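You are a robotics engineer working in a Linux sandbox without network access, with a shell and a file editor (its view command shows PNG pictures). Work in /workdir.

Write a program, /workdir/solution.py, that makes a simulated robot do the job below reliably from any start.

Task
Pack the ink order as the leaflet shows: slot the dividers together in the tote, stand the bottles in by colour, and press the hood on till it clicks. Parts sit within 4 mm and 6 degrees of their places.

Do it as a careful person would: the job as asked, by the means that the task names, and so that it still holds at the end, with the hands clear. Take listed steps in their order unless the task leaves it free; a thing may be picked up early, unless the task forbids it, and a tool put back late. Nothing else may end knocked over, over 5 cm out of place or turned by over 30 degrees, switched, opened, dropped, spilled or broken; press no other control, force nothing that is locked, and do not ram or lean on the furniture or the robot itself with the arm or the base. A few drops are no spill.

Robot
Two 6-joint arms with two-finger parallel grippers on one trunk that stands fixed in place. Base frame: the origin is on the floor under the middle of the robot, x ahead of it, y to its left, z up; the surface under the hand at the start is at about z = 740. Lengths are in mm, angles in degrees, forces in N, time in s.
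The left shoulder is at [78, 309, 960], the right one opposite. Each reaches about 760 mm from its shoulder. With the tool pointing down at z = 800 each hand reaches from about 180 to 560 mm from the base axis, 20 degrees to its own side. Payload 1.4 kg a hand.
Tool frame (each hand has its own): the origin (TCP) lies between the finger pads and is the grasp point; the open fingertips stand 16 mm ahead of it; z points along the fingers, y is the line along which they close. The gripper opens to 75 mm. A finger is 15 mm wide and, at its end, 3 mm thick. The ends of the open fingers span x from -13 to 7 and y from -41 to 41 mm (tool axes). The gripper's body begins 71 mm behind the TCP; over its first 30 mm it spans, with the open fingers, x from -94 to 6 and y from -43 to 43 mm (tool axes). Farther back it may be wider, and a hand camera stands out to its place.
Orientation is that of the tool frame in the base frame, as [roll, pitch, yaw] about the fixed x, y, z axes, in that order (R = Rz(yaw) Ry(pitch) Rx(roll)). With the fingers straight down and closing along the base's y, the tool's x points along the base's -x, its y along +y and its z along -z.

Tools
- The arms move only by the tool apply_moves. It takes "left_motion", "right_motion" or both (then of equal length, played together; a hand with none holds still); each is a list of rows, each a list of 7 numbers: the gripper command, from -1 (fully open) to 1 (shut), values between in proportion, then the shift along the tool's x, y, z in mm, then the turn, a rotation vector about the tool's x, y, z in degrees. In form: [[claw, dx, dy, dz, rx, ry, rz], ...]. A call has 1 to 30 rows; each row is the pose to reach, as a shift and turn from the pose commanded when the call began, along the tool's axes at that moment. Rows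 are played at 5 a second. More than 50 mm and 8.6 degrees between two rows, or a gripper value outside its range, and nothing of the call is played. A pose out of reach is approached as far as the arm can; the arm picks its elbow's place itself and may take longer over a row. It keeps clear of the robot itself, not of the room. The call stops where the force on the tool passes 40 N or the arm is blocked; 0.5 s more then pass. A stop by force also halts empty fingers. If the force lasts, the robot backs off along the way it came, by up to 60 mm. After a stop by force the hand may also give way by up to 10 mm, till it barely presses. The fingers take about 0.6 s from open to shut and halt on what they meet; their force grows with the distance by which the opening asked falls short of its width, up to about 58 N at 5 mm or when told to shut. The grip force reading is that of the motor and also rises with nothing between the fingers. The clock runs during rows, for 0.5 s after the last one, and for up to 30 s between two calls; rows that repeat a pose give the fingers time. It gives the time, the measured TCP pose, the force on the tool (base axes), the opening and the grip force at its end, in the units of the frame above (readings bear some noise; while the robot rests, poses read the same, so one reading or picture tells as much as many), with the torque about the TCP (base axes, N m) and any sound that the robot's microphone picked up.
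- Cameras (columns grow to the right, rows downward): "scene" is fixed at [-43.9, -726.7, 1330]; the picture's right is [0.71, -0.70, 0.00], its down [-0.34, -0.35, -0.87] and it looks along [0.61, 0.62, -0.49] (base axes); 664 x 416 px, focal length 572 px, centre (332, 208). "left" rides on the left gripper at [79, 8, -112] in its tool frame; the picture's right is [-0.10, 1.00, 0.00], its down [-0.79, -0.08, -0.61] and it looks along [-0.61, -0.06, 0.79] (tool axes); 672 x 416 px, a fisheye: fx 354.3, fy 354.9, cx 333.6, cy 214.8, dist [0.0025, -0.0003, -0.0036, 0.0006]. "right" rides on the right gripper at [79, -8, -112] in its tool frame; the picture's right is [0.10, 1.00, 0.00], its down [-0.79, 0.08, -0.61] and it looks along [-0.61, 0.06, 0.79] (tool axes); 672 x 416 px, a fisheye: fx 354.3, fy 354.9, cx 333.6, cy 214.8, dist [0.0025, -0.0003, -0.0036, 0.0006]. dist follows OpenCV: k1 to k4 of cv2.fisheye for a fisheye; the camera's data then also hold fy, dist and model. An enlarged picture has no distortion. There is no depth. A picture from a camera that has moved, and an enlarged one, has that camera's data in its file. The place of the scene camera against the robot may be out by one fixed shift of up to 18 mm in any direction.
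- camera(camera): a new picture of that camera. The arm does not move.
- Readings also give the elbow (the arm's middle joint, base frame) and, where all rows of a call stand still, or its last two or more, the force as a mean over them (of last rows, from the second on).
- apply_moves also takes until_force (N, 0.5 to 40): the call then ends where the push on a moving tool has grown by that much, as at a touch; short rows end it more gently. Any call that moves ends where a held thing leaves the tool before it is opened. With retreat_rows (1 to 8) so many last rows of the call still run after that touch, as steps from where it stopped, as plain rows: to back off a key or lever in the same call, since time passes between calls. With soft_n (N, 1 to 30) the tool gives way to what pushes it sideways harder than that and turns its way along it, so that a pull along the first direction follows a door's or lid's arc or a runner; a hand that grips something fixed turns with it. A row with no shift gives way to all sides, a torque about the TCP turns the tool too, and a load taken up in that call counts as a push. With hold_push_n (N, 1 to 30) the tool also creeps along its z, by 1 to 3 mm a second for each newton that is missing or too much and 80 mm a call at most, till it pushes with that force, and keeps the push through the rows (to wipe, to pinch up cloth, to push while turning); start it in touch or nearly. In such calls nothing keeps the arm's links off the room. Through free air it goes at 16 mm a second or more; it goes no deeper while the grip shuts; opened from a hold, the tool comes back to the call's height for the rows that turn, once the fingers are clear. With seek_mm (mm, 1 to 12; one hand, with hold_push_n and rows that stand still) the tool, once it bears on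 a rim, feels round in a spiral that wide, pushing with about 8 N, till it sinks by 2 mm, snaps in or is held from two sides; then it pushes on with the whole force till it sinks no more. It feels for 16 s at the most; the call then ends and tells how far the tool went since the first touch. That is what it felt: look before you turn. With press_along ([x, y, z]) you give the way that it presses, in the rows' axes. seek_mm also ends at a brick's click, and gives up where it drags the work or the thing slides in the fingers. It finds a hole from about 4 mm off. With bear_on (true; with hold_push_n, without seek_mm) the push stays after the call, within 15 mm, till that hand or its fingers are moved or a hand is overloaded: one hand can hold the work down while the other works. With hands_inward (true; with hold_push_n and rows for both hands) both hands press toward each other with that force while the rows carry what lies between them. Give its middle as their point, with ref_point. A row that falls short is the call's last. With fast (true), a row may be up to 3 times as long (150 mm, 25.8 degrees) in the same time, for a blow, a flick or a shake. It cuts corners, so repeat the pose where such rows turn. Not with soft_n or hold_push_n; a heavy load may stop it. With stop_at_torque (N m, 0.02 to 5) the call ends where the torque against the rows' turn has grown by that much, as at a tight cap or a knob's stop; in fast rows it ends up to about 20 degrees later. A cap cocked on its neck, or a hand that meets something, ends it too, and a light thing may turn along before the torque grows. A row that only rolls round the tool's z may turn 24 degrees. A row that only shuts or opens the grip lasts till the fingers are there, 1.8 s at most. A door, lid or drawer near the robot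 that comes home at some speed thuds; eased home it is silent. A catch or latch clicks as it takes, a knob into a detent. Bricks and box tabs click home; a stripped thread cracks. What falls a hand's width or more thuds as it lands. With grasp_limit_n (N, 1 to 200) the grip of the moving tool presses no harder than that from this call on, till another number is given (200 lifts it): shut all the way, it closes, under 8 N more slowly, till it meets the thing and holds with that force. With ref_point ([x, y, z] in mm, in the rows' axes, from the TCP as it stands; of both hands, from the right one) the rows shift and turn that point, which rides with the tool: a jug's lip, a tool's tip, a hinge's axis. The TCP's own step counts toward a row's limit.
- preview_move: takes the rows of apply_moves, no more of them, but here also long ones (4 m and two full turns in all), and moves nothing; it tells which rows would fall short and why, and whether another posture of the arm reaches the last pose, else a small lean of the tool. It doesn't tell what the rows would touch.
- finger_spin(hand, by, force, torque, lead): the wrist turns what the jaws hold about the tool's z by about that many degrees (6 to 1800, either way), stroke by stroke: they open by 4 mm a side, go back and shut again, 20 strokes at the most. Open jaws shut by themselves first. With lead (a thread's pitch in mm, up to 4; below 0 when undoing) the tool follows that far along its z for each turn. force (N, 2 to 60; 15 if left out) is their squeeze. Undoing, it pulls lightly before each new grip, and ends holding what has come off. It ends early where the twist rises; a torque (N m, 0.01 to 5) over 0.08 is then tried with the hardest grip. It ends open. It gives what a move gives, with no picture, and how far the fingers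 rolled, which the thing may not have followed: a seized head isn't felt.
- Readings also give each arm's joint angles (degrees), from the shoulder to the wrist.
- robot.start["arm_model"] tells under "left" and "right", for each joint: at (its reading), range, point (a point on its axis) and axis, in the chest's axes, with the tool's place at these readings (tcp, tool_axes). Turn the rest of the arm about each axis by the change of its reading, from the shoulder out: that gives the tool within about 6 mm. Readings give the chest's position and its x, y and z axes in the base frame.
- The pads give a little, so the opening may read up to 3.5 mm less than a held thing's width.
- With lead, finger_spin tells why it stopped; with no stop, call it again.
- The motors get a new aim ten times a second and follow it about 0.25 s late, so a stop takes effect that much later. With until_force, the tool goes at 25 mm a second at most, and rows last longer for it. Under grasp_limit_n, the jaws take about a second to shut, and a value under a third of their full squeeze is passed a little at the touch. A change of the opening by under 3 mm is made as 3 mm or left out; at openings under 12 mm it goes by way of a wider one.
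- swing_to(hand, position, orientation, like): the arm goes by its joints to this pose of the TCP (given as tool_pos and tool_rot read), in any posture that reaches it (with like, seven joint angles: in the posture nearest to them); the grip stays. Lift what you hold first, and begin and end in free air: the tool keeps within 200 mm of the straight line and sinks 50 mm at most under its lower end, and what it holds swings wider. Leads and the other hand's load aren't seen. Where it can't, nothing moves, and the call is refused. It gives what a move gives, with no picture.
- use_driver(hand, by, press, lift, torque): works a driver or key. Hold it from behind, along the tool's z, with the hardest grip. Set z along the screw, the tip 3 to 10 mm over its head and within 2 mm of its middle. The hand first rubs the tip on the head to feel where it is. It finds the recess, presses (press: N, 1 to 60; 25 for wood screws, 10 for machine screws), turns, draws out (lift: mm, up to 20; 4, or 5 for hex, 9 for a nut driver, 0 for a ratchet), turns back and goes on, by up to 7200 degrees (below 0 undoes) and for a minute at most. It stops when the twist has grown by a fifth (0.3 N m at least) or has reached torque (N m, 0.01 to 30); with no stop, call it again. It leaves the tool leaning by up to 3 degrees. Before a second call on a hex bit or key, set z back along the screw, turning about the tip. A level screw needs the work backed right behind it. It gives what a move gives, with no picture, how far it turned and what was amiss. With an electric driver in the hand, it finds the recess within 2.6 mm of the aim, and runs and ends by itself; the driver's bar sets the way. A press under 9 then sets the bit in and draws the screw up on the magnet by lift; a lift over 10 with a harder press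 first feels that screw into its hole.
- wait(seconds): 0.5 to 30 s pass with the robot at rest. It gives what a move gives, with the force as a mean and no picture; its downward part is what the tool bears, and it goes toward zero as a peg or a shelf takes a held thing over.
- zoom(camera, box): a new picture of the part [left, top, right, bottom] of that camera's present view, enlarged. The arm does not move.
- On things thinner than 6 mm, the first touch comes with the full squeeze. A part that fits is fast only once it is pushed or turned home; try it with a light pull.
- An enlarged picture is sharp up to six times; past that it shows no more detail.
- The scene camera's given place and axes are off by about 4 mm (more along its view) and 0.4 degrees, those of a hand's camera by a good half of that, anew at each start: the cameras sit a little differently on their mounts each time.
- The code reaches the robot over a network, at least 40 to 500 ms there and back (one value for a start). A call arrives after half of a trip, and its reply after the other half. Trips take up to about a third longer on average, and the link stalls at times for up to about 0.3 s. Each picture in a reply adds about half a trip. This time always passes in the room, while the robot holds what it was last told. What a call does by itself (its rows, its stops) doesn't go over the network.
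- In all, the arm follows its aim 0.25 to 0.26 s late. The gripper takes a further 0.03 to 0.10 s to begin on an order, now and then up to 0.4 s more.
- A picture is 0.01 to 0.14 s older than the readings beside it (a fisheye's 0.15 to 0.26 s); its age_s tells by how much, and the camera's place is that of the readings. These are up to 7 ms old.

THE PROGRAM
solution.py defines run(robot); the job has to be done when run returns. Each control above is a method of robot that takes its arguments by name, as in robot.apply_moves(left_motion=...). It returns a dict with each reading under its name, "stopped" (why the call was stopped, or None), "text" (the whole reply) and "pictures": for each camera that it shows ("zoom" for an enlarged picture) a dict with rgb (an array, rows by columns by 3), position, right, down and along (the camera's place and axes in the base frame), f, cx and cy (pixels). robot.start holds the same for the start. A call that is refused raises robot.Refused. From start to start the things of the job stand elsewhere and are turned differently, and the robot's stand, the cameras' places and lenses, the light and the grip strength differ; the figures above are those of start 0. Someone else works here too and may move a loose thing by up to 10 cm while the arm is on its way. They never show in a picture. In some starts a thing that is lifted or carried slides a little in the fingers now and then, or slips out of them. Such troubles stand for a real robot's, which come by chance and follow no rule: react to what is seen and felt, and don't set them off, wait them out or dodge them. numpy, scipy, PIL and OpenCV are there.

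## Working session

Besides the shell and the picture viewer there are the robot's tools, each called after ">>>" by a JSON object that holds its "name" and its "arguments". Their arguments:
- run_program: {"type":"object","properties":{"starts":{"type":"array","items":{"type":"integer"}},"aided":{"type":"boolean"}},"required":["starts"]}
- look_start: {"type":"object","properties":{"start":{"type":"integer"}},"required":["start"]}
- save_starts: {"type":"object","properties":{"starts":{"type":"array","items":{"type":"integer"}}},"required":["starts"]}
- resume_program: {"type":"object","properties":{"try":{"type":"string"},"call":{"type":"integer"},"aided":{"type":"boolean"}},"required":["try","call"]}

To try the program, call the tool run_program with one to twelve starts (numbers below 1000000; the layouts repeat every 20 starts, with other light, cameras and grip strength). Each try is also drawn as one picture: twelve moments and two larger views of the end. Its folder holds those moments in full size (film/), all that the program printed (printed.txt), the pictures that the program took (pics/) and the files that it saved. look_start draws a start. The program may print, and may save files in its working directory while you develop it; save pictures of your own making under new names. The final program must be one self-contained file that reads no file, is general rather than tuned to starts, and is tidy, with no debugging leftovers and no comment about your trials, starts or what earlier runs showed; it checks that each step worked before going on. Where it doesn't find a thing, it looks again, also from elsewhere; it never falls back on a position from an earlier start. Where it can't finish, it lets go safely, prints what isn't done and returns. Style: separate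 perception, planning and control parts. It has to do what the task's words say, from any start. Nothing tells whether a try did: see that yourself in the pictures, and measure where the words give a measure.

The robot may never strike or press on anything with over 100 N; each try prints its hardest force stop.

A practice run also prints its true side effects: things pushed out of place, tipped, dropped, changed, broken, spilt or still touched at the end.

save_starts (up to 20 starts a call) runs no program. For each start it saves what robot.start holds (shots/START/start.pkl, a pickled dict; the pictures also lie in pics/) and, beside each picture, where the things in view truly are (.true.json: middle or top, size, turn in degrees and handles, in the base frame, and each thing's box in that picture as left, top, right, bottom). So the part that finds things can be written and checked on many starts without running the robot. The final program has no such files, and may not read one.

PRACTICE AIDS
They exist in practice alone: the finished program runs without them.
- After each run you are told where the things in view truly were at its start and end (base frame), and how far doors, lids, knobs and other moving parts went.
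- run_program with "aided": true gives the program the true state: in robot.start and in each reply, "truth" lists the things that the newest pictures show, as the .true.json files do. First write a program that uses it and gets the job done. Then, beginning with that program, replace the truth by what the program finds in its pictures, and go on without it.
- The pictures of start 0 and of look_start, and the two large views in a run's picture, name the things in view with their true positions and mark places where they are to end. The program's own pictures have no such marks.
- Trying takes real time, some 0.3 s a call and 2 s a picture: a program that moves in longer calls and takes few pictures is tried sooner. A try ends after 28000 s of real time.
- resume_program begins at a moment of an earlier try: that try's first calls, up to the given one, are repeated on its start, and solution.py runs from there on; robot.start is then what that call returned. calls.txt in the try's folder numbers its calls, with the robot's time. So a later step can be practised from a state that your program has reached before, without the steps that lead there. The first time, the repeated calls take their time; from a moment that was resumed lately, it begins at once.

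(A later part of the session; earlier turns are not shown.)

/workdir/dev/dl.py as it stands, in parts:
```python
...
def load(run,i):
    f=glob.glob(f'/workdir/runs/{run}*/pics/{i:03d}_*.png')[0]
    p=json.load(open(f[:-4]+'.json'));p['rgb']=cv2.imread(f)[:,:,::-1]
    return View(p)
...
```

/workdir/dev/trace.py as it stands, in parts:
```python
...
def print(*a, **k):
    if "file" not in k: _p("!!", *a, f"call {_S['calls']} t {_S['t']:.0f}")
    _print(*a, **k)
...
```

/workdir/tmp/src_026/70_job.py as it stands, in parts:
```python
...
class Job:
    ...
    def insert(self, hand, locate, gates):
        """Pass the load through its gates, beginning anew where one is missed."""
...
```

```bash
cd /workdir && cat src/60_control.py; cat mk.sh; cat dev/trace.py; cat dev/rp.py
```

```text
# =============================================================================
# Control: one hand, on joints that are soft, stick and have play.
# =============================================================================

JOINT_SCATTER = np.array([0.12, 0.3, 0.5, 0.2, 0.12, 0.15])     # of the places where the joints stop
STIFFNESS = np.radians([80, 80, 80, 12, 12, 12]) * 1000         # in N mm a degree
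SWIVEL_PLAY = 0.3
SHOULDER = np.eye(6)[1]
WIDE_VIEW = [70, 0, 600, 60]


class Slipped(Failure):
    def __init__(self, thing):
        super().__init__(f"the {thing.name} slipped out of the fingers")
        self.thing = thing


class Trail:
    """Learns how far each joint stops from its aim: a sag, and a dead band against its motion."""

    def __init__(self):
        self.state = np.c_[np.zeros(6), [0.25, 0.85, 0.45, 0.5, 0.42, 0.45]]
        self.doubt = np.array([np.diag([0.1, 0.1]) ** 2] * 6)

    def lead(self, directions):
        return self.state[:, 0] + directions * self.state[:, 1]

    def unsettle(self, by):
        self.doubt[:, 0, 0] += np.square(by)

    def learn(self, lag, directions):
        self.unsettle(0.04)
        for joint in np.flatnonzero(directions):
            slope, doubt = np.array([1, directions[joint]]), self.doubt[joint]
            gain = doubt @ slope / (slope @ doubt @ slope + JOINT_SCATTER[joint] ** 2)
            self.state[joint] += gain * np.clip(lag[joint] - slope @ self.state[joint], -1, 1)
            doubt -= np.outer(gain, slope @ doubt)


class Hand:
    def __init__(self, robot, side, calibration):
        self.robot, self.side, self.calibration = robot, side, calibration
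        self.linkage = calibration.linkages[side]
        self._take(robot.start)
        self.aim, self.aim_known = self.read, True
        self.mount = self.stated_mount = inverse(self.read) @ View(robot.start["pictures"][side]).camera
        self.trail = Trail()
        self.play = 0.0                 # where the first joint stands in its play
        self.stuck = np.zeros(6)        # the ways that joints failed to go at the last step
        self.claw, self.load, self.partner = -1.0, None, None
        self.heard = ""

    @property
    def frame(self):
        return self.tool_at(self.joints)

    @property
    def camera(self):
        return self.frame @ self.mount

    def tool_at(self, joints):
        return self.calibration.tool(self.side, joints)

    def joints_for(self, tools):
        return self.calibration.joints(self.side, tools)

    def _take(self, reply):
        angles = Rotation.from_euler("xyz", reply[f"{self.side}_tool_rot"], degrees=True)
        self._set(pose(reply[f"{self.side}_tool_pos"], angles.as_matrix()))
        self.opening = float(reply[f"{self.side}_grip_width"])
        self.force = np.array(reply[f"{self.side}_wrist_force"], float)
        self.reply = reply

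    def _set(self, read):
        self.read, self.joints = read, self.linkage.solve(read)[0]

    def _call(self, control, **arguments):
        try:
            reply = control(**arguments)
        except self.robot.Refused as refusal:
            raise Failure(f"the robot refused a call: {refusal}") from refusal
        self.heard += "".join(line for line in reply["text"].splitlines() if line.startswith("heard"))
        return reply

    def look(self, points=None):
        """A picture of the whole view below the fingers, or an enlarged one of some points."""
        box = WIDE_VIEW if points is None else self._box(points)
        view = View(self._call(self.robot.zoom, camera=self.side, box=box)["pictures"]["zoom"])
        self._set(view.camera @ inverse(self.stated_mount))
        return view

    def _box(self, points):
        lens = View(self.robot.start["pictures"][self.side])
        seen = apply(inverse(self.camera), points)
        flat = seen[:, :2] / np.maximum(seen[:, 2:], 1)
        middle, half = (flat.min(0) + flat.max(0)) / 2, np.ptp(flat, axis=0).max() / 2 + 0.03
        left, right = lens.project([[middle[0] + s * half, middle[1], 1] for s in (-1, 1)])
        row = (left[1] + right[1]) / 2
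        if half > 0.9 or row < 10 or left[0] < 0 or right[0] > lens.size[0]:
            return WIDE_VIEW
        return [int(left[0]), int(row) - 10, int(right[0]), int(row) + 10]

    def _play(self, aims):
        """Send the joints' aims, a row each.  Tells why the call stopped, if it did."""
        poses = [self.linkage.forward(aim)[0] for aim in aims]
        before, rows = self.joints, []
        for target in poses:
            start = rows[-1] if rows else self.aim
            change = offset(start, target)
            count = int(max(np.linalg.norm(change[:3]) / 45, np.linalg.norm(change[3:]) / 8)) + 1
            rows += [nudge(start, change * (k + 1) / count) for k in range(count)]
        stopped = None
        while rows and not stopped:
            batch, rows = rows[:30], rows[30:]
            motion = [[self.claw, *map(float, offset(self.aim, row))] for row in batch]
            reply = self._call(self.robot.apply_moves, **{f"{self.side}_motion": motion})
            for hand in (self, self.partner):
                hand._take(reply)
            stopped = self.reply["stopped"]
            if stopped or "out of reach" in self.reply["text"]:
                self.aim, self.aim_known = self.read, False
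            else:
                self.aim = batch[-1]
        swivel, self.stuck = self.joints[0] - before[0], np.zeros(6)
        self.play = np.clip(self.play + swivel, -SWIVEL_PLAY / 2, SWIVEL_PLAY / 2)
        for hand in (self, self.partner):
            hand.check_load()
        return stopped

    def check_load(self):
        if self.load is not None and self.opening < self.load.width / 3:
            lost, self.load = self.load, None
            lost.move_to(lost.frame)
            raise Slipped(lost)

    def _learn(self, directions):
        if self.aim_known:
            self.trail.learn(self.linkage.solve(self.aim)[0] - self.joints, directions)

    def follow(self, path, touching=False):
        """Go through these joint angles, with each aim led by the joint's dead band."""
        aims, last, directions = [], self.joints, np.zeros(6)
        for joints in path:
            directions = np.clip(directions + (joints - last) / 0.15, -1, 1)
            aims.append(joints + self.trail.lead(directions))
            last = joints
        stopped = self._play(aims + aims[-1:])
        if not touching:
            self._learn(np.trunc(directions))
        return stopped

    def step(self, change, touching=False):
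        """Turn some joints a little, and leave the others stuck where they are."""
        before, directions = self.joints, np.sign(change)
        lead, lag = self.trail.lead(directions), self.linkage.solve(self.aim)[0] - before
        start = before + np.where(self.stuck * directions > 0, directions * np.maximum(directions * lead, directions * lag), lead)
        start[0] += (directions[0] * SWIVEL_PLAY / 2 - self.play) * abs(directions[0])
        count = int(np.abs(change).max() / 0.8) + 1
        self._play([start + change * min(k, count) / count for k in range(1, count + 2)])
        moved = directions * (self.joints - before)
        self.stuck = directions * (moved < 0.4 * np.abs(change))
        if not touching:
            self._learn(directions * (moved > 0.2))

    def creep(self, miss, touching=False):
        """Make miss(joints), a vector of errors in units of their tolerances, smaller.

        Every joint that moves adds some error, so only those move that are worth it.
        Tells whether any did.
        """
        now, slopes = miss(self.joints), slopes_of(lambda change: miss(self.joints + change), 6)
        scatter = np.sum(slopes ** 2, 0) * JOINT_SCATTER ** 2
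        best = (np.inf, np.zeros(6))
        for chosen in itertools.product((0, 1), repeat=6):
            used = slopes * chosen
            change = -np.linalg.solve(used.T @ used + 0.01 * np.eye(6), used.T @ now)
            cost = np.sum((used @ change + now) ** 2) + scatter @ chosen + 0.01 * change @ change
            if cost < best[0] and self.linkage.room(self.joints + change) > -3:
                best = (cost, change)
        if best[1].any():
            self.step(best[1], touching)
        return best[1].any()

    def push(self, joints, force):
        """Bear down with the fingertips in a posture, by aiming each joint beyond it as far as that takes."""
        torques = -force * slopes_of(lambda change: apply(self.tool_at(joints + change), FINGERTIP), 6)[2]
        bend = np.degrees(torques) / STIFFNESS
        start, end = self.linkage.solve(self.aim)[0], joints + bend + self.trail.lead(np.clip(bend, -1, 1))
        count = int(np.abs(end - start).max() / 0.8) + 1
        return self._play([start + (end - start) * min(k, count) / count for k in range(1, count + 4)])

    def lowered(self, joints, rider, height):
        """The joints after the shoulder alone has brought a frame that rides on the tool to a height."""
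        here, there = ((self.tool_at(joints + angle * SHOULDER) @ rider)[2, 3] for angle in (0, 1))
        return joints + SHOULDER * (height - here) / (there - here)

    def set_opening(self, opening):
        self.claw = 1 - 2 * opening / FULL_OPENING
        self._play([self.linkage.solve(self.aim)[0]] * 2)

    def reset_aim(self):
        """After a stop the commanded pose is not known; in free air, command one outright."""
        if not self.aim_known:
            aim, angles = self.read, Rotation.from_matrix(self.read[:3, :3]).as_euler("xyz", degrees=True)
            try:
                self._take(self._call(
                    self.robot.swing_to, hand=self.side, position=aim[:3, 3].tolist(), orientation=angles.tolist(),
                    like=list(map(float, self.reply[f"{self.side}_joint angles"]))))
            except Failure:
                return
            self.aim, self.aim_known = aim, not self.reply["stopped"]
#!/bin/bash
# mk.sh [extra dev files]: build solution.py
cd /workdir && cat src/[0-9]*.py "$@" > solution.py && python -c "import ast;ast.parse(open('solution.py').read())" && wc -l solution.py


# ---------------- development layer ----------------
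import time as _time, traceback as _tb, pickle as _pk
np.set_printoptions(precision=1, suppress=True, linewidth=200)
_S = dict(view=None, n=0, pic=0, t=0, truth=None, calls=0)
_LOG = open("log.txt", "w")
def _p(*a):
    print(*a, file=_LOG, flush=True)
def _f(v, d=1):
    return "[" + " ".join(f"{x:.{d}f}" for x in np.ravel(v)) + "]"
def _pz(T):
    return _f(np.r_[T[:3, 3], turn_of(T)])
def _overlay(view, placed, tag):
    im = view.rgb[:, :, ::-1]
    if _S.get("oview") is not view:
        _S["oview"], _S["oim"] = view, np.clip(255 * (im / np.percentile(im, 98)) ** 0.8, 0, 255).astype(np.uint8).copy()
        cv2.putText(_S["oim"], str(_S["pic"]), (3, 18), 0, .6, (0, 255, 255), 1, cv2.LINE_AA)
    im = _S["oim"]
    e = EdgeSet(view, placed, 0, 1.5, 4.0); sup = e.support(placed[0][1])
    for p, q in zip(e.pixels, sup):
        cv2.circle(im, tuple(int(round(x)) for x in p * 8), 9, (0, 255, 0) if q > .25 else (0, 0, 255), -1, cv2.LINE_AA, 3)
    cv2.imwrite(f"o{_S['pic']:03d}.jpg", im, [cv2.IMWRITE_JPEG_QUALITY, 88])
def _wrap(owner, name):
    def deco(fn):
        old = owner[name] if isinstance(owner, dict) else getattr(owner, name)
        new = lambda *a, **k: fn(old, *a, **k)
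        if isinstance(owner, dict): owner[name] = new
        else: setattr(owner, name, new)
    return deco
_EV = []
_NAMES = {id(HOOD): "hood", id(HANDLE): "handle", **{id(b): "div" for b in DIVIDERS.values()}, **{id(b): "bottle" for b in BOTTLES.values()}}
@_wrap(globals(), "find_body")
def _(old, view, body, expected, spread, others=(), *a, **k):
    t = _time.process_time(); fit = old(view, body, expected, spread, others, *a, **k)
    _p(f"      fit {_NAMES.get(id(body), 'tote' if body.radius > 150 else 'rack')} s{fit.support:.2f} n{fit.points} d{_f(offset(expected, fit.frame))} {_time.process_time() - t:.1f}s")
    _overlay(view, [(body, fit.frame), *others], "")
    return fit
@_wrap(Hand, "look")
def _(old, self, *a, **k):
    view = old(self, *a, **k); _S["pic"] += 1; _S["calls"] += 1
    _EV.append(("look", self.side, _S["t"], self.joints))
    _p(f"    look {self.side} pic{_S['pic']} f{view.focal[0]:.0f}")
    return view
@_wrap(Hand, "_take")
def _(old, self, reply):
    old(self, reply); _S["t"] = reply.get("t", 0); _S["calls"] += reply is not _S.get('last'); _S['last'] = reply
@_wrap(Hand, "_play")
def _(old, self, aims, **k):
    before = self.joints; stopped = old(self, aims, **k)
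    _EV.append(("play", self.side, _S["t"], before, np.array(aims), self.joints, self.reply[self.side + "_joint angles"], self.force, stopped, self.load and self.load.name))
    snd = [l for l in self.reply["text"].split("\n") if any(w in l.lower() for w in ("sound", "heard", "reach", "click", "thud"))]
    _p(f"    play {self.side} c{_S['calls']} t{_S['t']:.0f} n{len(aims)} dq{_f(self.joints - before, 2)} lag{_f(aims[-1] - self.joints, 2)} b{self.joints[2] - self.linkage.zero[2]:.0f} z{self.frame[2, 3] - TABLE:.1f} F{_f(self.force, 0)} w{self.opening:.1f}", stopped or "", *snd)
    return stopped
@_wrap(Hand, "step")
def _(old, self, change, *a, **k):
    before = self.joints; r = old(self, change, *a, **k)
    _EV.append(("step", self.side, change, self.joints - before, a, k, self.joints[2] - self.linkage.zero[2], self.load and self.load.name))
    _p(f"   step want{_f(change, 2)} got{_f(self.joints - before, 2)}")
    return r
@_wrap(Job, "enter")
def _(old, self, hand, locate, gate):
    def show():
        t = self.tote.frame @ gate.goal @ pose(gate.key); rider = hand.load.place @ pose(gate.key)
        e = offset(t, hand.tool_at(hand.lowered(hand.joints, rider, t[2, 3])) @ rider); e[2] = (hand.frame @ rider)[2, 3] - t[2, 3]
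        _p(f"  gate{_f(gate.key, 0)} land{_f(e)}")
    def loc():
        r = locate(); show(); return r
    show(); r = old(self, hand, loc, gate); _p("  enter", r)
    return r
@_wrap(Job, "feel_through")
def _(old, self, hand, locate, gate):
    r = old(self, hand, locate, gate); _p("  feel", r, _f(offset(self.tote.frame @ gate.goal @ pose(gate.key), hand.load.frame @ pose(gate.key)))); return r
@_wrap(Job, "seated")
def _(old, self, frame, seat):
    r = old(self, frame, seat); _p("  seated", r, _f(offset(self.tote.frame @ seat, frame))); return r
@_wrap(Hand, "push")
def _(old, self, joints, force):
    r = old(self, joints, force); _p(f"  push {force} tip{_f(apply(inverse(self.calibration.tote()) @ self.frame, FINGERTIP))} F{_f(self.force)} dq{_f(self.joints - joints)}"); return r
@_wrap(Job, "watch")
def _(old, self, watcher, thing, *a, **k):
    r = old(self, watcher, thing, *a, **k)
    if thing is self.scene.hood: _p("  hood", _f(offset(self.tote.frame @ HOOD_SEAT, thing.frame)), "in hand", _pz(thing.place))
    return r
@_wrap(Job, "steer")
def _(old, self, hand, locate, goal, *a, **k):
    r = old(self, hand, locate, goal, *a, **k)
    _p(f"  steer {r} left{_f(offset(hand.frame, goal()))}")
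    return r
def _plan(r):
    return f"{r.thing.name} {r.hand.side} g{r.grip[0, 3]:.0f} lean{angle_between(r.grip[:3, 2], -UP):.0f} cost{r.cost:.0f} from{_f(r.source[:2, 3], 0)} to{_f(r.goal[:3, 3], 0)} tilt{angle_between(r.goal[:3, 2], UP):.0f}" if r.hand else "none"
@_wrap(globals(), "plan_divider")
def _(old, *a, **k):
    r = old(*a, **k); _p(" plan", _plan(r)); return r
@_wrap(globals(), "plan_bottle")
def _(old, *a, **k):
    r = old(*a, **k); _p(" plan", _plan(r)); return r
for _n in ("plan_raising", "plan_clearing", "plan_hood"):
    @_wrap(globals(), _n)
    def _(old, *a, **k):
        r = old(*a, **k); _p(" plan", old.__name__, _plan(r)); return r
@_wrap(Scene, "find_packed")
def _(old, self, *a, **k):
    r = old(self, *a, **k); _p("  packed", *[b.name[:3] + _f(b.place[:3, 3] - min(CELLS[b.colour], key=lambda c: np.linalg.norm(c - b.place[:3, 3]))) for b in self.bottles() if b.holder is self.tote]); return r
_print = print
def print(*a, **k):
    if "file" not in k: _p("!!", *a, f"call {_S['calls']} t {_S['t']:.0f}")
    _print(*a, **k)
@_wrap(Scene, "find_bottles")
def _(old, self, *a, **k):
    r = old(self, *a, **k); _p("  bottles", *[b.name[:3] + "~" * int(is_lying(b.frame)) + _f(b.middle[:2], 0) for b in self.bottles() if b.holder is None], len(self.bottles())); return r
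def _step(name):
    @_wrap(Job, name)
    def _(old, self, *a, **k):
        a0 = a; a = [x.thing if isinstance(x, Transfer) else x for x in a]
        _p(f"== {name}", *[getattr(x, "name", x) for x in a if isinstance(x, (int, str, Thing))], f"call {_S['calls']} t {_S['t']:.0f}")
        r = old(self, *a0, **k)
        for x in a:
            if isinstance(x, Thing): _p(f"== {name} done: {x.name} in tote frame", _pz(inverse(self.tote.frame) @ x.frame), "base", _f(x.frame[:3, 3]))
        return r
for _n in ("survey", "take_divider", "set_divider", "take_bottle", "set_bottle", "set_down", "bear_down", "press_hood", "inspect_cells", "survey_bottles", "let_go", "right_up", "take_hood", "set_hood"):
    _step(_n)
_run = run
def run(robot):
    try:
        _run(robot)
    except Exception:
        _p(_tb.format_exc()); print(_tb.format_exc()[-600:])
    _pk.dump(_EV, open("ev.pkl", "wb"))
    print("calls", _S["calls"], "t", _S["t"], "cpu", round(_time.process_time()))
_SNAP = {}
def _snap(sc):
    c = sc.calibration
    def kind(h): return None if h is None else "tote" if h is sc.tote else "rack" if h is sc.rack else h.side
    return dict(state=c.state.copy(), doubt=c.doubt.copy(), last=dict(c.last),
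        hands={k: dict(read=h.read, joints=h.joints, mount=h.mount, opening=h.opening) for k, h in sc.hands.items()},
        things=[(t.name, t.colour, t.place, kind(t.holder), sc.dividers.index(t) if t in sc.dividers else None) for t in sc.things if t is not sc.tote])
@_wrap(Scene, "__init__")
def _(old, self, *a):
    old(self, *a); _S["scene"] = self
@_wrap(Hand, "look")
def _(old, self, *a, **k):
    v = old(self, *a, **k); _SNAP[_S["pic"]] = (self.side, _snap(_S["scene"])); return v
_run2 = run
def run(robot):
    _run2(robot)
    _pk.dump((_SNAP, {k: v for k, v in robot.start.items() if k != "pictures"}, {k: {a: (b[:1, :1] * 0 + np.zeros_like(b) if a == "rgb" else b) for a, b in v.items()} for k, v in robot.start["pictures"].items()}), open("snap.pkl", "wb"))
import sys;sys.path.insert(0,'/workdir/dev')
from dl import *
class _R: pass
_C={}
def _load(run):
    if run not in _C:
        d='/workdir/runs/'+run
        _C[run]=pickle.load(open(d+'/snap.pkl','rb'))+(sorted(glob.glob(d+'/pics/*_zoom.png'),key=lambda f:int(f.split('/')[-1].split('_')[0])),)
    return _C[run]
def picture(run,pic):
    f=_load(run)[3][pic-1];p=json.load(open(f[:-4]+'.json'));p['rgb']=cv2.imread(f)[:,:,::-1];return View(p)
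def replay(run,pic,job=None):
    """job, scene, hand, view as they were when that picture was taken (things kept if job is given)"""
    snaps,start,pics,_=_load(run);side,s=snaps[pic];new=job is None
    if new:
        r=_R();r.start={**start,'pictures':pics};job=Job(r)
    sc=job.scene;c=sc.calibration;c.state,c.doubt,c.last=s['state'].copy(),s['doubt'].copy(),dict(s['last'])
    for k,h in s['hands'].items(): vars(sc.hands[k]).update(h)
    for name,colour,place,kind,di in s['things'] if new else ():
        t=sc.dividers[di] if di is not None else sc.rack if name=='rack' else sc.hood if name=='hood' else new_bottle(colour,place)
        t.place=place;t.holder={None:None,'tote':sc.tote,'rack':sc.rack,**sc.hands}[kind];sc.add(t)
        if kind in sc.hands: sc.hands[kind].load=t
    return job,sc,sc.hands[side],picture(run,pic)
def show(sc): return ' '.join(b.name[:3]+'~'*int(is_lying(b.frame))+str(np.round(b.middle[:2]).astype(int)) for b in sc.bottles())
```

```bash
cd /workdir && sed -n 1,300p src/70_job.py
```

```text
# =============================================================================
# Control: the job, step by step.
# =============================================================================

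# Places for the left hand, as position, heading and lean; the right one takes their mirror images.
# These are relative to the tote's foot:
TOTE_VIEWS = [([-65, 115, 240], -20, 20), ([-120, 60, 250], -15, 25), ([-70, 190, 250], -45, 30)]
RACK_VIEWS = [([-55, 260, 240], 0, 20), ([-110, 330, 250], -10, 20), ([-100, 200, 250], 20, 25)]
WATCH = {LONG: ([-160, 130, 200], -35, 45), SHORT: ([-70, 225, 235], -60, 50)}
HOOD_WATCH = [([-160, 130, 250], -35, 45), ([-70, 225, 250], -60, 50)]
# and these are in the base frame:
PARKED = ([370, 340, 990], 0, 10)
ASIDE = ([330, 480, 1000], 20, 10)
HOOD_VIEWS = [([480, 450, 980], 15, 20), ([380, 430, 1000], 10, 12), ([440, 300, 1000], 0, 18),
              ([400, 520, 1000], 30, 15)]
BOTTLE_VIEWS = [([410, 340, 1000], 0, 14), ([520, 340, 985], 0, 22), ([440, 450, 1000], -25, 20),
                ([440, 200, 1000], 15, 20), ([310, 320, 1000], 0, 5), ([400, 450, 1000], 30, 15),
                ([340, 120, 1000], -25, 10)]
HOVER = 6.0             # the height over a gate from which a thing is aimed
CLEAR = TABLE + 125     # the height over which nothing stands
ATTEMPTS = 8


class Job:
    def __init__(self, robot):
        calibration = Calibration({side: Linkage(robot.start, side) for side in ("left", "right")})
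        self.hands = self.left, self.right = [Hand(robot, side, calibration) for side in ("left", "right")]
        self.left.partner, self.right.partner = self.right, self.left
        self.scene = Scene(calibration, {"left": self.left, "right": self.right})
        self.tote = self.scene.tote
        self.retrying = False       # whether the present step has failed before
        self.plan = None            # the transfer that it last took in hand

    # ---- moving about ----

    def travel(self, hand, tool, pivot=(0, 0, 0)):
        hand.reset_aim()
        joints, _ = within_reach(hand, tool, apply(tool, pivot))
        if joints is None:
            raise Failure(f"the {hand.side} hand cannot reach there")
        if np.abs(joints - hand.joints).max() > 2 and hand.follow(free_path(self.scene, hand, joints)):
            raise Failure(f"the {hand.side} hand met something on its way")

    def stand(self, hand, place, origin=(0, 0, 0)):
        (x, y, z), heading, lean = place
        side = 1 if hand is self.left else -1
        self.travel(hand, pose(np.add(origin, [x, side * y, z]), tool_rotation(side * heading, lean)))

    def stand_by_tote(self, hand, place):
        self.stand(hand, place, self.tote.frame[:3, 3])

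    def rise(self, hand, height, pivot=(0, 0, 0)):
        if hand.follow(straight_path(hand, shifted(hand.frame, height * UP), pivot=pivot)):
            raise Failure(f"the {hand.side} hand was held back")

    def get_clear(self, hand):
        """Lift a hand, with what it holds, over everything."""
        points = apply(hand.frame, np.vstack(hand_probes(hand.opening)))
        if hand.load:
            points = np.vstack([points, apply(hand.load.frame, hand.load.hull.corners)])
        if points[:, 2].min() < CLEAR:
            self.rise(hand, CLEAR + 10 - points[:, 2].min())

    def steer(self, hand, locate, goal, tolerances, rounds):
        """Creep until the tool is at goal(), which locate() brings up to date.  Tells whether it is."""
        for attempt in range(rounds + 1):
            locate()

            def miss(joints):
                return offset(goal(), hand.tool_at(joints)) / tolerances

            if np.abs(miss(hand.joints)).max() <= 1:
                return True
            if attempt == rounds or not hand.creep(miss):
                return False

    # ---- gripping ----

    def poise(self, plan, distance):
        plan.thing.move_to(plan.source, plan.thing.holder)
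        plan.hand.claw = 1 - 2 * plan.opening / FULL_OPENING
        self.travel(plan.hand, plan.poised(distance))

    def grasp(self, plan):
        hand, thing = plan.hand, plan.thing
        hand.set_opening(0)
        if not max(thing.width - 3.5, 1) < hand.opening < thing.width + 1.5:
            hand.set_opening(plan.opening)
            raise Failure(f"the fingers did not close on the {thing.name}")
        thing.move_to(thing.frame, hand)
        hand.load, self.plan = thing, plan
        hand.trail.unsettle(0.25)

    def release(self, hand, opening, holder):
        hand.load.move_to(hand.load.frame, holder)
        hand.load = None
        hand.set_opening(opening)
        hand.trail.unsettle(0.25)

    def set_down(self, hand, goal):
        """Set the load down on the table."""
        load = hand.load
        tool = goal @ inverse(load.place)
        self.travel(hand, shifted(tool, 30 * UP), load.place[:3, 3])
        self.see_held(hand)
        tool = goal @ inverse(load.place)
        hand.follow(straight_path(hand, shifted(tool, 20 * UP), shifted(tool, -5 * UP), step=3.0), touching=True)
        self.release(hand, load.width + 14, None)
        load.move_to(shifted(load.frame, (goal[2, 3] - load.frame[2, 3]) * UP))
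        self.get_clear(hand)

    def let_go(self):
        """Set down what the hands hold."""
        for hand in self.hands:
            if hand.load:
                self.stand(hand.partner, PARKED)
                self.set_down(hand, plan_set_down(self.scene, hand))

    # ---- putting things in their places ----

    def height_over(self, thing, gate):
        return apply(thing.frame, gate.key)[2] - apply(self.tote.frame @ gate.goal, gate.key)[2]

    def enter(self, hand, locate, gate):
        """Lower the load through a gate.  Tells whether it went in.

        Only the shoulder moves on the way in, so the place where the load will cross the
        gate's level is known beforehand; the other joints set that place while it hovers.
        """
        load, patience, pushes = hand.load, 0, 0
        for _ in range(24):
            rider, target = load.place @ pose(gate.key), self.tote.frame @ gate.goal @ pose(gate.key)
            level, height = target[2, 3], self.height_over(load, gate)

            def miss(joints):
                errors = offset(target, hand.tool_at(hand.lowered(joints, rider, level)) @ rider)
                errors[2] = (hand.tool_at(joints) @ rider)[2, 3] - level - HOVER
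                return errors / gate.tolerances

            def lower(to):
                hand.step(hand.lowered(hand.joints, rider, level + to) - hand.joints, touching=height < 2 or to < 0)

            aligned = np.abs(np.delete(miss(hand.joints), 2)).max() <= 1 + 0.1 * patience
            if height < gate.passed:
                return True
            if height < 2 and (pushes >= 2 or not pushes and not aligned):
                lower(HOVER + 2)
                patience, pushes = 0, 0
            elif (height < 2 or aligned and height < 3 * HOVER or patience >= 6
                  or not hand.creep(miss, touching=gate.passed > 0)):
                lower(gate.aim)
                pushes += 1
            else:
                patience, pushes = patience + 1, 0
            locate()
        return False

    def feel_through(self, hand, locate, gate):
        """Lead the load along a gate's way; the soft wrist lets it slide along what it meets."""
        tools = [self.tote.frame @ frame @ inverse(hand.load.place) for frame in gate.way]
        hand.follow(straight_path(hand, *tools, step=2.5), touching=True)
        locate()
        return self.height_over(hand.load, gate) < gate.passed

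    def hover(self, hand, gate, height):
        """Carry the load to some height over a gate."""
        self.travel(hand, shifted(self.tote.frame @ gate.goal, height * UP) @ inverse(hand.load.place),
                    apply(hand.load.place, gate.key))

    def insert(self, hand, locate, gates):
        """Pass the load through its gates, beginning anew where one is missed."""
        for _ in range(4):
            locate()
            if all((self.feel_through if gate.way else self.enter)(hand, locate, gate) for gate in gates):
                return
            start = shifted(self.tote.frame @ gates[0].goal, 2 * HOVER * UP)
            hand.follow(straight_path(hand, start @ inverse(hand.load.place)), touching=True)
        raise Failure(f"the {hand.load.name} did not go in")

    def sink(self, hand, goal, level_at, end_at):
        """Take the load down in line with a pose, from one height over it to another."""
        frame = self.tote.frame @ goal
        level_at = min(level_at, hand.load.frame[2, 3] - frame[2, 3])
        tools = [shifted(frame, height * UP) @ inverse(hand.load.place) for height in (level_at, end_at)]
        hand.follow(straight_path(hand, *tools, step=4.0), touching=True)

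    def seated(self, frame, seat):
        errors = offset(self.tote.frame @ seat, frame)
        return np.abs(errors[:2]).max() < 4 and errors[2] < 2 and np.abs(errors[3:5]).max() < 3.5

    def bear_down(self, posts, most):
        """Press with the fingertips of (hand, pose) pairs, by turns and up to a force each.  Tells of a click."""
        for hand, tool in posts:
            hand.follow(straight_path(hand, shifted(tool, -4 * UP), step=3.0), touching=True)
            hand.heard = ""
        clicked = False
        for force, (hand, tool) in itertools.product(np.arange(6, most + 1, 4), posts):
            sunk = (apply(hand.frame, FINGERTIP) - apply(tool, FINGERTIP)) * UP
            stopped = hand.push(hand.joints_for(shifted(tool, sunk))[0], force)
            clicked = "snap" in hand.heard or "click" in hand.heard
            if clicked or stopped:
                break
        for hand, _ in posts:
            hand.push(hand.joints, 0)
        for hand, _ in posts:
            self.rise(hand, 45)
        return clicked

    # ---- finding things ----

    def look_for(self, name, hand, find, places, origin=(0, 0, 0)):
        for place in places:
            self.stand(hand, place, origin)
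            if find(hand, hand.look()):
                return
        raise Failure(f"the {name} was not found")

    def survey(self):
        """Find the tote with each hand's camera, and then the other things."""
        def find_tote(hand, view):
            self.scene.fix_on_fingers(hand, view)
            return self.scene.fix_on_tote(hand, view, 0.48)

        self.look_for("tote", self.right, find_tote, TOTE_VIEWS, self.tote.frame[:3, 3])
        self.survey_bottles()
        self.stand_by_tote(self.right, WATCH[LONG])
        self.scene.fix_on_tote(self.right, self.right.look())
        self.look_for("tote", self.left, find_tote, TOTE_VIEWS, self.tote.frame[:3, 3])
        self.look_for("rack", self.left, self.scene.find_rack, RACK_VIEWS, self.tote.frame[:3, 3])
        self.look_for("hood", self.left, self.scene.find_hood, HOOD_VIEWS)

    def survey_bottles(self):
        """Look over the table until as many bottles of each colour are known as there are cells."""
        for place in BOTTLE_VIEWS:
            self.stand(self.right, place)
            view = self.right.look()
            self.scene.fix_on_tote(self.right, view)
            self.scene.find_bottles(self.right, view, toppled=self.retrying)
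            if self.scene.all_found():
                return

    def inspect_cells(self):
        self.stand(self.left, PARKED)
        self.look_for("tote", self.right, lambda hand, view: self.scene.fix_on_tote(hand, view)
                      and not self.scene.find_packed(hand, view), TOTE_VIEWS, self.tote.frame[:3, 3])

    def watch(self, watcher, thing, guesses=None):
        """Measure a thing against the tote, both in one picture."""
        points = np.vstack([apply(t.frame, t.body.corners) for t in (self.tote, thing)])
        for own in ([3, 3, 3, 1.5, 1.5, 1.5], [8, 8, 8, 5, 5, 3]):
            view = watcher.look(points)
            if self.scene.fix_on_tote(watcher, view, 0.3) and self.scene.measure(
                    watcher, view, thing, own, 0.25, guesses, 0 if guesses else 4):
                return thing.frame
        raise Failure(f"the {thing.name} could not be seen at the tote")

    def see_held(self, hand):
        """Measure the tote, and a held bottle, in the hand's own picture."""
        view = hand.look()
        self.scene.fix_on_tote(hand, view)
        if hand.load.colour in BOTTLES:
            self.scene.measure(hand, view, hand.load, [1.5, 1.5, 1.5, 1, 1, 0.1], 0.3)

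    # ---- dividers ----

    def take_divider(self, plan):
        hand, scene = plan.hand, self.scene

        def locate():
            if not scene.measure(hand, hand.look(), plan.thing.holder or plan.thing, [2, 2, 1, 0.3, 0.3, 1]):
                raise Failure(f"the {plan.thing.name} is not where it was")

        self.poise(plan, 55)
        self.steer(hand, locate, partial(plan.poised, 34), [4, 2, 4, 2, 2, 2], 3)
        self.steer(hand, locate, partial(plan.poised, 0), [2.5, 1.5, 2.5, 1.2, 1.5, 1.2], 3)
        self.grasp(plan)
        self.rise(hand, 35)

    def set_divider(self, plan, seat, length):
        hand, watcher, divider = plan.hand, plan.hand.partner, plan.thing
        _, _, height, roll, _, _ = offset(self.tote.frame @ seat, plan.goal)
        gates, locate = divider_gates(seat, length, roll), partial(self.watch, watcher, divider)
        self.hover(hand, gates[0], 3 * HOVER)
        self.see_held(hand)
        self.stand_by_tote(watcher, WATCH[length])
        self.insert(hand, locate, gates)
        goal = shifted(seat, height * UP)
        for overshoot in (3, 7, 12) if height < 40 else ():
            self.sink(hand, goal, TOTE_RIM - TOTE_FLOOR - 20 - height, -overshoot)
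            if self.seated(locate(), goal):
                break
        if abs(roll) > 5:
            self.right_up(hand, seat)
        else:
            self.release(hand, DIVIDER_OPENING, self.tote)
        self.rise(hand, max(45 - height, 30))

    def right_up(self, hand, seat):
```

```bash
cd /workdir && sed -n 300,570p src/70_job.py
```

```text
    def right_up(self, hand, seat):
        """Let a leaning divider go, and push it upright with the finger that it leans on."""
        across = (self.tote.frame @ seat)[:3, 1]
        gap = across @ ((self.tote.frame @ seat)[:3, 3] - hand.frame[:3, 3])
        self.release(hand, 12, self.tote)
        beyond = shifted(hand.frame, (gap + 4.5 * np.sign(gap)) * across)
        hand.follow(straight_path(hand, beyond, step=2.0), touching=True)

    def settle(self, divider, watcher, seat, length):
        """See that a divider stands on the tote's floor; push it down if it does not."""
        for _ in range(4):
            self.stand_by_tote(watcher, WATCH[length])
            guesses = [shifted(self.tote.frame @ seat, height * UP) for height in range(0, 50, 9)]
            if self.seated(self.watch(watcher, divider, guesses + [divider.frame]), seat):
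                divider.place = seat
                return
            raised = np.sign(divider.frame[2, 0]) * (abs(divider.frame[2, 0]) > 0.03)
            along = 68 * raised or (20 if length == LONG else 0)
            hand, tool = plan_press(self.scene, self.hands, apply(divider.frame, [along, 0, DIVIDER_HEIGHT]))
            self.stand(hand.partner, PARKED)
            hand.claw = 1.0
            self.travel(hand, shifted(tool, 25 * UP))
            self.steer(hand, lambda: self.scene.fix_on_tote(hand, hand.look()), lambda: shifted(tool, 6 * UP),
                       [1.5, 1.5, 3, 3, 3, 3], 4)
            self.bear_down([(hand, tool)], 10)
            self.stand(watcher.partner, PARKED)
        raise Failure(f"the {divider.name} does not stand on the tote's floor")

    def trace_divider(self, divider, seat, length):
        """A divider that has slipped is in its guides in the tote, or back in the rack."""
        self.stand(self.left, PARKED)
        self.stand_by_tote(self.right, WATCH[length])
        view = self.right.look()
        self.scene.fix_on_tote(self.right, view)
        guesses = [shifted(self.tote.frame @ seat, height * UP) for height in range(0, 50, 9)]
        if self.scene.measure(self.right, view, divider, [3, 3, 4, 3, 3, 2], 0.45, guesses, 0):
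            divider.move_to(divider.frame, self.tote)
            self.scene.add(divider)
        else:
            divider.move_to(self.plan.source, self.scene.rack)

    def fetch_divider(self, seat, length):
        scene = self.scene
        if self.retrying:
            self.stand(self.right, PARKED)
            self.look_for("rack", self.left, scene.find_rack, RACK_VIEWS, self.tote.frame[:3, 3])
        waiting = [d for d in scene.dividers if d.holder is scene.rack and d.body is DIVIDERS[length]]
        plan = plan_divider(scene, waiting, seat, length)
        if plan.hand is None:
            raise Failure("no way was found to put a divider in")
        if plan.hand is self.right:
            self.stand(self.left, ASIDE)
        else:
            self.stand_by_tote(self.right, WATCH[length])
        self.take_divider(plan)

    def pack_divider(self, seat, length):
        if self.plan and self.plan.thing.holder is None:
            self.trace_divider(self.plan.thing, seat, length)
        if not self.plan or self.plan.thing.holder is self.scene.rack:
            self.fetch_divider(seat, length)
        plan = self.plan
        if (self.tote.frame @ seat)[:3, 0] @ plan.goal[:3, 0] < 0:
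            seat = seat @ upright([0, 0, 0], 180)
        if plan.hand.load:
            self.set_divider(plan, seat, length)
        self.settle(plan.thing, plan.hand.partner, seat, length)

    # ---- bottles ----

    def take_bottle(self, plan):
        hand, bottle, scene = plan.hand, plan.thing, self.scene
        bottle.width = 2 * (BOTTLE_RADIUS if plan.opening == WIDE_OPENING else CAP_RADIUS)

        def locate(strict=True):
            view = hand.look()
            if bottle.holder is self.tote:
                scene.fix_on_tote(hand, view)
            elif scene.measure(hand, view, bottle, [1, 4, 4, 3, 0.3, 0.1] if is_lying(bottle.frame)
                               else [3, 3, 1, 0.3, 0.3, 0.1], 0.35):
                plan.keep_turn(plan.grip[:3, 3])
            elif strict:
                scene.forget(bottle)
                raise Failure(f"the {bottle.name} is not where it was")

        self.poise(plan, 45)
        self.steer(hand, locate, partial(plan.poised, 40), [9, 9, 12, 4, 4, 4], 2)
        hand.follow(straight_path(hand, plan.poised(28), plan.poised(0)))
        self.steer(hand, partial(locate, strict=not is_lying(bottle.frame)), partial(plan.poised, 0),
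                   [3, 2.5, 2.5, 2, 2.5, 4], 3)
        self.grasp(plan)
        self.rise(hand, BOTTLE_HEIGHT + 15, bottle.place[:3, 3])

    def set_bottle(self, plan):
        hand, bottle, locate = plan.hand, plan.thing, partial(self.see_held, plan.hand)
        seat = inverse(self.tote.frame) @ plan.goal
        seat = upright(min(CELLS[bottle.colour], key=lambda cell: np.linalg.norm(cell - seat[:3, 3])), yaw_of(seat))
        self.hover(hand, mouth_gate(seat), 42)
        self.insert(hand, locate, [mouth_gate(seat)])
        seat = upright(seat[:3, 3], yaw_of(inverse(self.tote.frame) @ bottle.frame))
        self.sink(hand, seat, 55, HOVER + 2)
        self.insert(hand, locate, [floor_gate(seat)])
        self.release(hand, BOTTLE_OPENING - 4, self.tote)
        bottle.place = seat
        self.rise(hand, 45)

    def next_bottle_move(self, colour):
        """A bottle that is wrong in the tote comes first, then one that stands, then one that lies."""
        scene = self.scene
        waiting = sorted((bottle for bottle in scene.bottles([colour]) if not scene.is_packed(bottle)),
                         key=lambda bottle: -bottle.sightings)
        standing = [bottle for bottle in waiting if not is_lying(bottle.frame)]
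        standing = [bottle for bottle in standing if bottle.holder is self.tote][:1] or standing
        cells = [cell for cell in CELLS[colour] if scene.bottle_in(cell) in (None, *standing)]
        plans = itertools.chain((plan_bottle(scene, standing, cells) for _ in standing[:1]),
                                (plan_raising(scene, bottle) for bottle in waiting if is_lying(bottle.frame)),
                                (plan_clearing(scene, bottle) for bottle in waiting))
        plan = next((plan for plan in plans if plan.hand), None)
        if plan is None:
            raise Failure(f"no way was found to put a {COLOUR_NAMES[colour]} bottle in" if waiting
                          else f"a {COLOUR_NAMES[colour]} bottle was not found")
        return plan

    def pack_bottles(self, colour):
        def complete():
            return sum(map(self.scene.is_packed, self.scene.bottles([colour]))) == len(CELLS[colour])

        if self.retrying:
            self.let_go()
            self.inspect_cells()
        self.stand(self.left, PARKED)
        self.survey_bottles()
        for _ in range(14):
            if complete():
                self.inspect_cells()
                if complete():
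                    return
            plan = self.next_bottle_move(colour)
            self.stand(plan.hand.partner, PARKED)
            self.take_bottle(plan)
            if np.all(np.abs(apply(inverse(self.tote.frame), plan.goal[:3, 3])[:2]) < TOTE_INSIDE):
                self.set_bottle(plan)
            else:
                self.set_down(plan.hand, plan.goal)
        raise Failure(f"the {COLOUR_NAMES[colour]} bottles are not all in their cells")

    # ---- hood ----

    def take_hood(self, plan):
        hand, hood = plan.hand, plan.thing

        def locate():
            if not self.scene.measure(hand, hand.look(), hood, [3, 3, 1, 0.3, 0.3, 1], 0.25, body=HANDLE):
                raise Failure("the hood is not where it was")
            plan.keep_turn(np.subtract(HANDLE_CENTRE, [HANDLE_SIZE[0], 0, 0]))

        self.poise(plan, 60)
        self.steer(hand, locate, partial(plan.poised, 52), [8, 5, 8, 3, 3, 3], 2)
        hand.follow(straight_path(hand, plan.poised(30), plan.poised(2)))
        self.steer(hand, lambda: None, partial(plan.poised, 0), [2, 3, 3, 2, 2, 2], 3)
        self.grasp(plan)
        self.rise(hand, max(CLEAR - 15 - hood.frame[2, 3], 40))

    def fetch_hood(self):
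        self.stand(self.right, PARKED)
        if self.scene.hood.holder is None:
            self.look_for("hood", self.left, self.scene.find_hood, HOOD_VIEWS)
        plan = plan_hood(self.scene)
        if plan.hand is None:
            raise Failure("no way was found to put the hood on")
        self.stand(plan.hand.partner, PARKED)
        self.take_hood(plan)

    def set_hood(self, plan):
        hand, watcher, hood = plan.hand, plan.hand.partner, plan.thing
        seat = inverse(self.tote.frame) @ plan.goal

        def room(gates):
            frames = np.array([gates[0].goal, *gates[1].way])
            return hand.joints_for(self.tote.frame @ frames @ inverse(hood.place))[1].min()

        gates = max((hood_gates(seat, corner) for corner in itertools.product((-1, 1), repeat=2)), key=room)
        self.hover(hand, gates[0], 65)
        for place in HOOD_WATCH:
            self.stand_by_tote(watcher, place)
            self.watch(watcher, hood)
        self.hover(hand, gates[0], 3 * HOVER)
        self.insert(hand, partial(self.watch, watcher, hood), gates)
        self.release(hand, HOOD_OPENING, self.tote)
        self.rise(hand, 45)

    def hood_sits(self):
        """Whether the hood rests level on the tote's flange, by the mean of two views."""
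        hood, errors = self.scene.hood, []
        self.stand(self.left, PARKED)
        for place in HOOD_WATCH[::-1]:
            self.stand_by_tote(self.right, place)
            errors.append(offset(self.tote.frame, self.watch(self.right, hood))[:3] - HOOD_SEAT[:3, 3])
        return np.abs(np.mean(errors, 0)).max() < 4 and angle_between(hood.frame[:3, 2], UP) < 3.5

    def press_hood(self):
        """Both hands press on the hood's top, one at each end."""
        self.stand(self.right, PARKED)
        posts = []
        for hand, y in ((self.left, 78), (self.right, -78)):
            point = apply(self.tote.frame, [0, y, TOTE_FLANGE + HOOD_SIZE[2]])
            posts.append(plan_press(self.scene, [hand], point, [(hand_body(0), tool) for _, tool in posts]))
            hand.claw = 1.0
            self.travel(hand, shifted(posts[-1][1], 30 * UP))
        if not self.bear_down(posts, 22):
            raise Failure("the hood did not click")

    def close_tote(self):
        hood = self.scene.hood
        if hood.holder is None or hood.holder is self.tote and not self.hood_sits():
            self.fetch_hood()
        if hood.holder in self.hands:
            self.set_hood(self.plan)
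            if not self.hood_sits():
                raise Failure("the hood does not sit on the tote")
        self.press_hood()

    # ---- the whole ----

    def steps(self):
        return [("finding the things", self.survey),
                *[(f"divider {number}", partial(self.pack_divider, *seat))
                  for number, seat in enumerate(DIVIDER_SEATS, 1)],
                *[(f"the {name} bottles", partial(self.pack_bottles, colour)) for colour, name in COLOUR_NAMES.items()],
                ("the hood", self.close_tote)]

    def persist(self, name, step):
        """Do a step; where it fails, lift the hands clear and take it up again.  Tells whether it was done."""
        self.plan = None
        for attempt in range(ATTEMPTS):
            self.retrying = attempt > 0
            try:
                for hand in self.hands if self.retrying else ():
                    self.get_clear(hand)
                step()
                return True
            except Failure as failure:
                print(f"Setback with {name}: {failure}.")
                if isinstance(failure, Slipped):
                    self.scene.forget(failure.thing)
        return False

    def withdraw(self):
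        for hand in self.hands:
            self.get_clear(hand)
        self.let_go()
        for hand in self.hands:
            self.stand(hand, PARKED)


def run(robot):
    job = Job(robot)
    steps = job.steps()
    while steps and job.persist(*steps[0]):
        steps.pop(0)
    job.persist("withdrawing", job.withdraw)
    print("Not done: " + ", ".join(name for name, _ in steps) + "." if steps else "The order is packed.")
```

```bash
cd /workdir && cat dev/dl.py | head -40; cat tmp/g5.py; cat dev/sub.py; cat dev/ov.py; ls runs | tail -14; grep -n -A1 "pic137 \|pic142 \|pic202 \|pic207 " runs/026_start75/log.txt
```

```text
import glob,json,pickle,sys,time
for _f in sorted(glob.glob('/workdir/src/[0-9]*.py')):
    exec(compile(open(_f).read(),_f,'exec'),globals())
np.set_printoptions(precision=2,suppress=True,linewidth=170)
def load(run,i):
    f=glob.glob(f'/workdir/runs/{run}*/pics/{i:03d}_*.png')[0]
    p=json.load(open(f[:-4]+'.json'));p['rgb']=cv2.imread(f)[:,:,::-1]
    return View(p)
def draw(view,placed,idx=(0,),s=1,gain=None):
    im=view.rgb[:,:,::-1]
    im=np.clip(255*(im/np.percentile(im,98))**0.8,0,255).astype(np.uint8)
    im=cv2.resize(im,None,fx=s,fy=s,interpolation=cv2.INTER_CUBIC)
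    for i in idx:
        e=EdgeSet(view,placed,i,1.5,3.0); sup=e.support(placed[i][1])
        for p,q in zip(e.pixels,sup):
            cv2.circle(im,tuple(int(round(x)) for x in ((p+.5)*s-.5)*8),int(8*(1 if s==1 else 1.3)),(0,255,0) if q>.25 else (0,0,255),-1,cv2.LINE_AA,3)
    return im
def tile(ims,cols,out='/workdir/tmp/a.png',scale=1):
    H=max(i.shape[0] for i in ims);W=max(i.shape[1] for i in ims)
    ims=[np.pad(i,((0,H-i.shape[0]),(0,W-i.shape[1]),(0,0))) for i in ims]
    while len(ims)%cols: ims.append(ims[0]*0)
    im=np.vstack([np.hstack(ims[i:i+cols]) for i in range(0,len(ims),cols)])
    if scale!=1: im=cv2.resize(im,None,fx=scale,fy=scale,interpolation=cv2.INTER_AREA)
    cv2.imwrite(out,im)
def mount(side):
    s=1 if side=='left' else -1
    return pose([79,8*s,-112],nearest_rotation([[-.1*s,1,0],[-.79,-.08*s,-.61],[-.61,-.06*s,.79]]))
def label(im,t):
    cv2.putText(im,t,(3,18),0,.55,(0,255,255),1,cv2.LINE_AA);return im
def calibrate(make,P,fixed,groups,iters=6,verbose=True):
    """groups: list of [views, frame, others]; refines P and frames"""
    keys=[k for k in P if k not in fixed]
    for it in range(iters):
        B=make(**P);Bs=[make(**{**P,k:P[k]+.001}) for k in keys]
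        n=len(keys)+6*len(groups);H=np.eye(n)*1e-2;g=np.zeros(n)
        for gi,(vs,T,oth) in enumerate(groups):
            eye=inverse(T)[:3,3];O=B.outline(eye,2.0001)[0]
            if isinstance(B,RoundBody):
                from scipy.spatial import cKDTree
                dO=[]
# how often is the accepted tote fit not the best one?
import sys;sys.path.insert(0,'/workdir/dev')
from rp import *
import re
out=[]
for s in sys.argv[1:]:
    run=f'026_start{s}';log=open(f'/workdir/runs/{run}/log.txt').read().split('\n');snaps=pickle.load(open(f'/workdir/runs/{run}/snap.pkl','rb'))[0]
    for i,l in enumerate(log):
        m=re.match(r'    look (\w+) pic(\d+) f(\d+)',l)
        if not m or 'fit tote' not in log[i+1]: continue
        pic=int(m[2]);side,sn=snaps[pic];moved=np.abs(sn['hands'][side]['joints']-sn['last'][side]).max()
        if moved<8: continue
        job,sc,h,v=replay(run,pic);exp=inverse(h.camera)@sc.tote.frame
        spread=sc.spread(h,sc.tote.frame,[2,2,2,.6,.6,.6],True)
        parts=sc.dividers if all(d.holder is sc.tote for d in sc.dividers) else []
        oth,body=sc.hiding(h,sc.tote,*parts),sc.with_parts(sc.tote,parts);B=Body(body.solids+NEST.solids)
        f0=find_body(v,B,exp,spread,oth,.45)
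        fs=[fit_body(v,B,exp,spread*4,oth,start=nudge(f0.frame,np.r_[d,0,0,0])) for d in np.r_[np.eye(3),-np.eye(3)]*10]
        b=max(fs,key=lambda f:f.worth);d=offset(f0.frame,b.frame)
        print(s,pic,side,m[3],'mv%.0f'%moved,'sd',np.sqrt(np.diag(spread))[:3].round(1),'err',offset(exp,b.frame)[:3].round(1),f's{f0.support:.2f} n{f0.points} best{b.support:.2f}','DIFF' if np.abs(d[:3]).max()>1.5 and b.support>f0.support else '',d[:3].round(1),flush=True)
def sub(p,*pairs):
    p='/workdir/'+p;s=open(p).read()
    for a,b in pairs:
        assert a in s,(p,a)
        assert s.count(a)==1,('multiple',p,a)
        s=s.replace(a,b)
    open(p,'w').write(s)
import sys,cv2,glob,numpy as np
# ov.py run cols scale idx... : montage of overlay pictures (prefix r for raw)
d='/workdir/runs/'+sys.argv[1];cols=int(sys.argv[2]);s=float(sys.argv[3]);ims=[]
zs=sorted(glob.glob(d+'/pics/*_zoom.png'),key=lambda f:int(f.split('/')[-1].split('_')[0]))
for a in sys.argv[4:]:
    im=None if a[0]=='r' else cv2.imread(f'{d}/o{int(a):03d}.jpg')
    if im is None:
        i=int(a.lstrip('r'));im=cv2.imread(zs[i-1]).astype(np.float32);im=np.clip(255*(im/np.percentile(im,98))**.8,0,255).astype(np.uint8);cv2.putText(im,str(i),(3,18),0,.6,(0,255,255),1)
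    ims.append(cv2.resize(im,(int(672*s),int(672*s)),interpolation=cv2.INTER_AREA))
while len(ims)%cols: ims.append(ims[0]*0)
cv2.imwrite('/workdir/tmp/a.png',np.vstack([np.hstack(ims[i:i+cols]) for i in range(0,len(ims),cols)]))
025_start55
025_start59
026_start64
026_start65
026_start66
026_start67
026_start68
026_start69
026_start70
026_start72
026_start74
026_start75
026_start76
026_start77
870:    look right pic137 f301
871-      fit tote s0.21 n315 d[-2.9 1.8 3.6 0.8 1.0 0.9] 1.0s
--
905:    look right pic142 f301
906-      fit tote s0.31 n607 d[-2.2 7.7 3.5 1.0 1.3 0.1] 1.4s
--
1292:    look right pic202 f301
1293-      fit tote s0.26 n697 d[4.3 1.2 -5.2 0.0 -0.5 0.9] 1.9s
--
1322:    look right pic207 f301
1323-      fit tote s0.32 n567 d[0.6 4.7 -2.7 0.6 -0.8 1.0] 1.5s
```

```bash
cd /workdir && export OMP_NUM_THREADS=1 && cat > tmp/h0.py <<'E'
# list of tote-fit cases
import sys;sys.path.insert(0,'/workdir/dev')
from rp import *
import re
cases=[]
for d in sorted(glob.glob('/workdir/runs/026_start*')):
    run=d.split('/')[-1];log=open(d+'/log.txt').read().split('\n');snaps=pickle.load(open(d+'/snap.pkl','rb'))[0];step=''
    for i,l in enumerate(log):
        if l.startswith('== ') and 'done' not in l: step=l.split()[1]
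        m=re.match(r'    look (\w+) pic(\d+) f(\d+)',l)
        if not m or 'fit tote' not in log[i+1]: continue
        pic=int(m[2]);side,sn=snaps[pic];moved=np.abs(sn['hands'][side]['joints']-sn['last'][side]).max()
        f=re.search(r's(\S+) n(\d+) d\[(.*)\]',log[i+1])
        cases.append((run,pic,step,moved,float(f[1]),int(f[2])))
pickle.dump(cases,open('/workdir/tmp/cases.pkl','wb'))
import collections
for st in sorted({c[2] for c in cases}):
  for big in (0,1):
    s=np.array([c[4] for c in cases if c[2]==st and (c[3]>8)==big])
    if len(s): print(st,big,len(s),np.percentile(s,[0,2,10,25,50,75,100]))
E
python tmp/h0.py
```

```text
bear_down 0 50 [0.46 0.63 0.68 0.69 0.7  0.71 0.72]
bear_down 1 63 [0.46 0.47 0.54 0.56 0.61 0.7  0.72]
inspect_cells 1 41 [0.45 0.46 0.53 0.54 0.6  0.63 0.68]
set_bottle 0 1036 [0.19 0.35 0.46 0.49 0.54 0.58 0.69]
set_bottle 1 269 [0.18 0.28 0.41 0.47 0.54 0.58 0.68]
set_divider 0 433 [0.45 0.47 0.48 0.56 0.6  0.65 0.72]
set_divider 1 72 [0.36 0.47 0.52 0.58 0.61 0.65 0.73]
set_down 1 2 [0. 0. 0. 0. 0. 0. 0.]
set_hood 0 67 [0.45 0.46 0.51 0.53 0.56 0.59 0.62]
set_hood 1 30 [0.47 0.48 0.49 0.53 0.56 0.59 0.63]
survey 1 12 [0.57 0.57 0.57 0.61 0.67 0.68 0.73]
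survey_bottles 1 108 [0.45 0.46 0.51 0.58 0.66 0.7  0.75]
```

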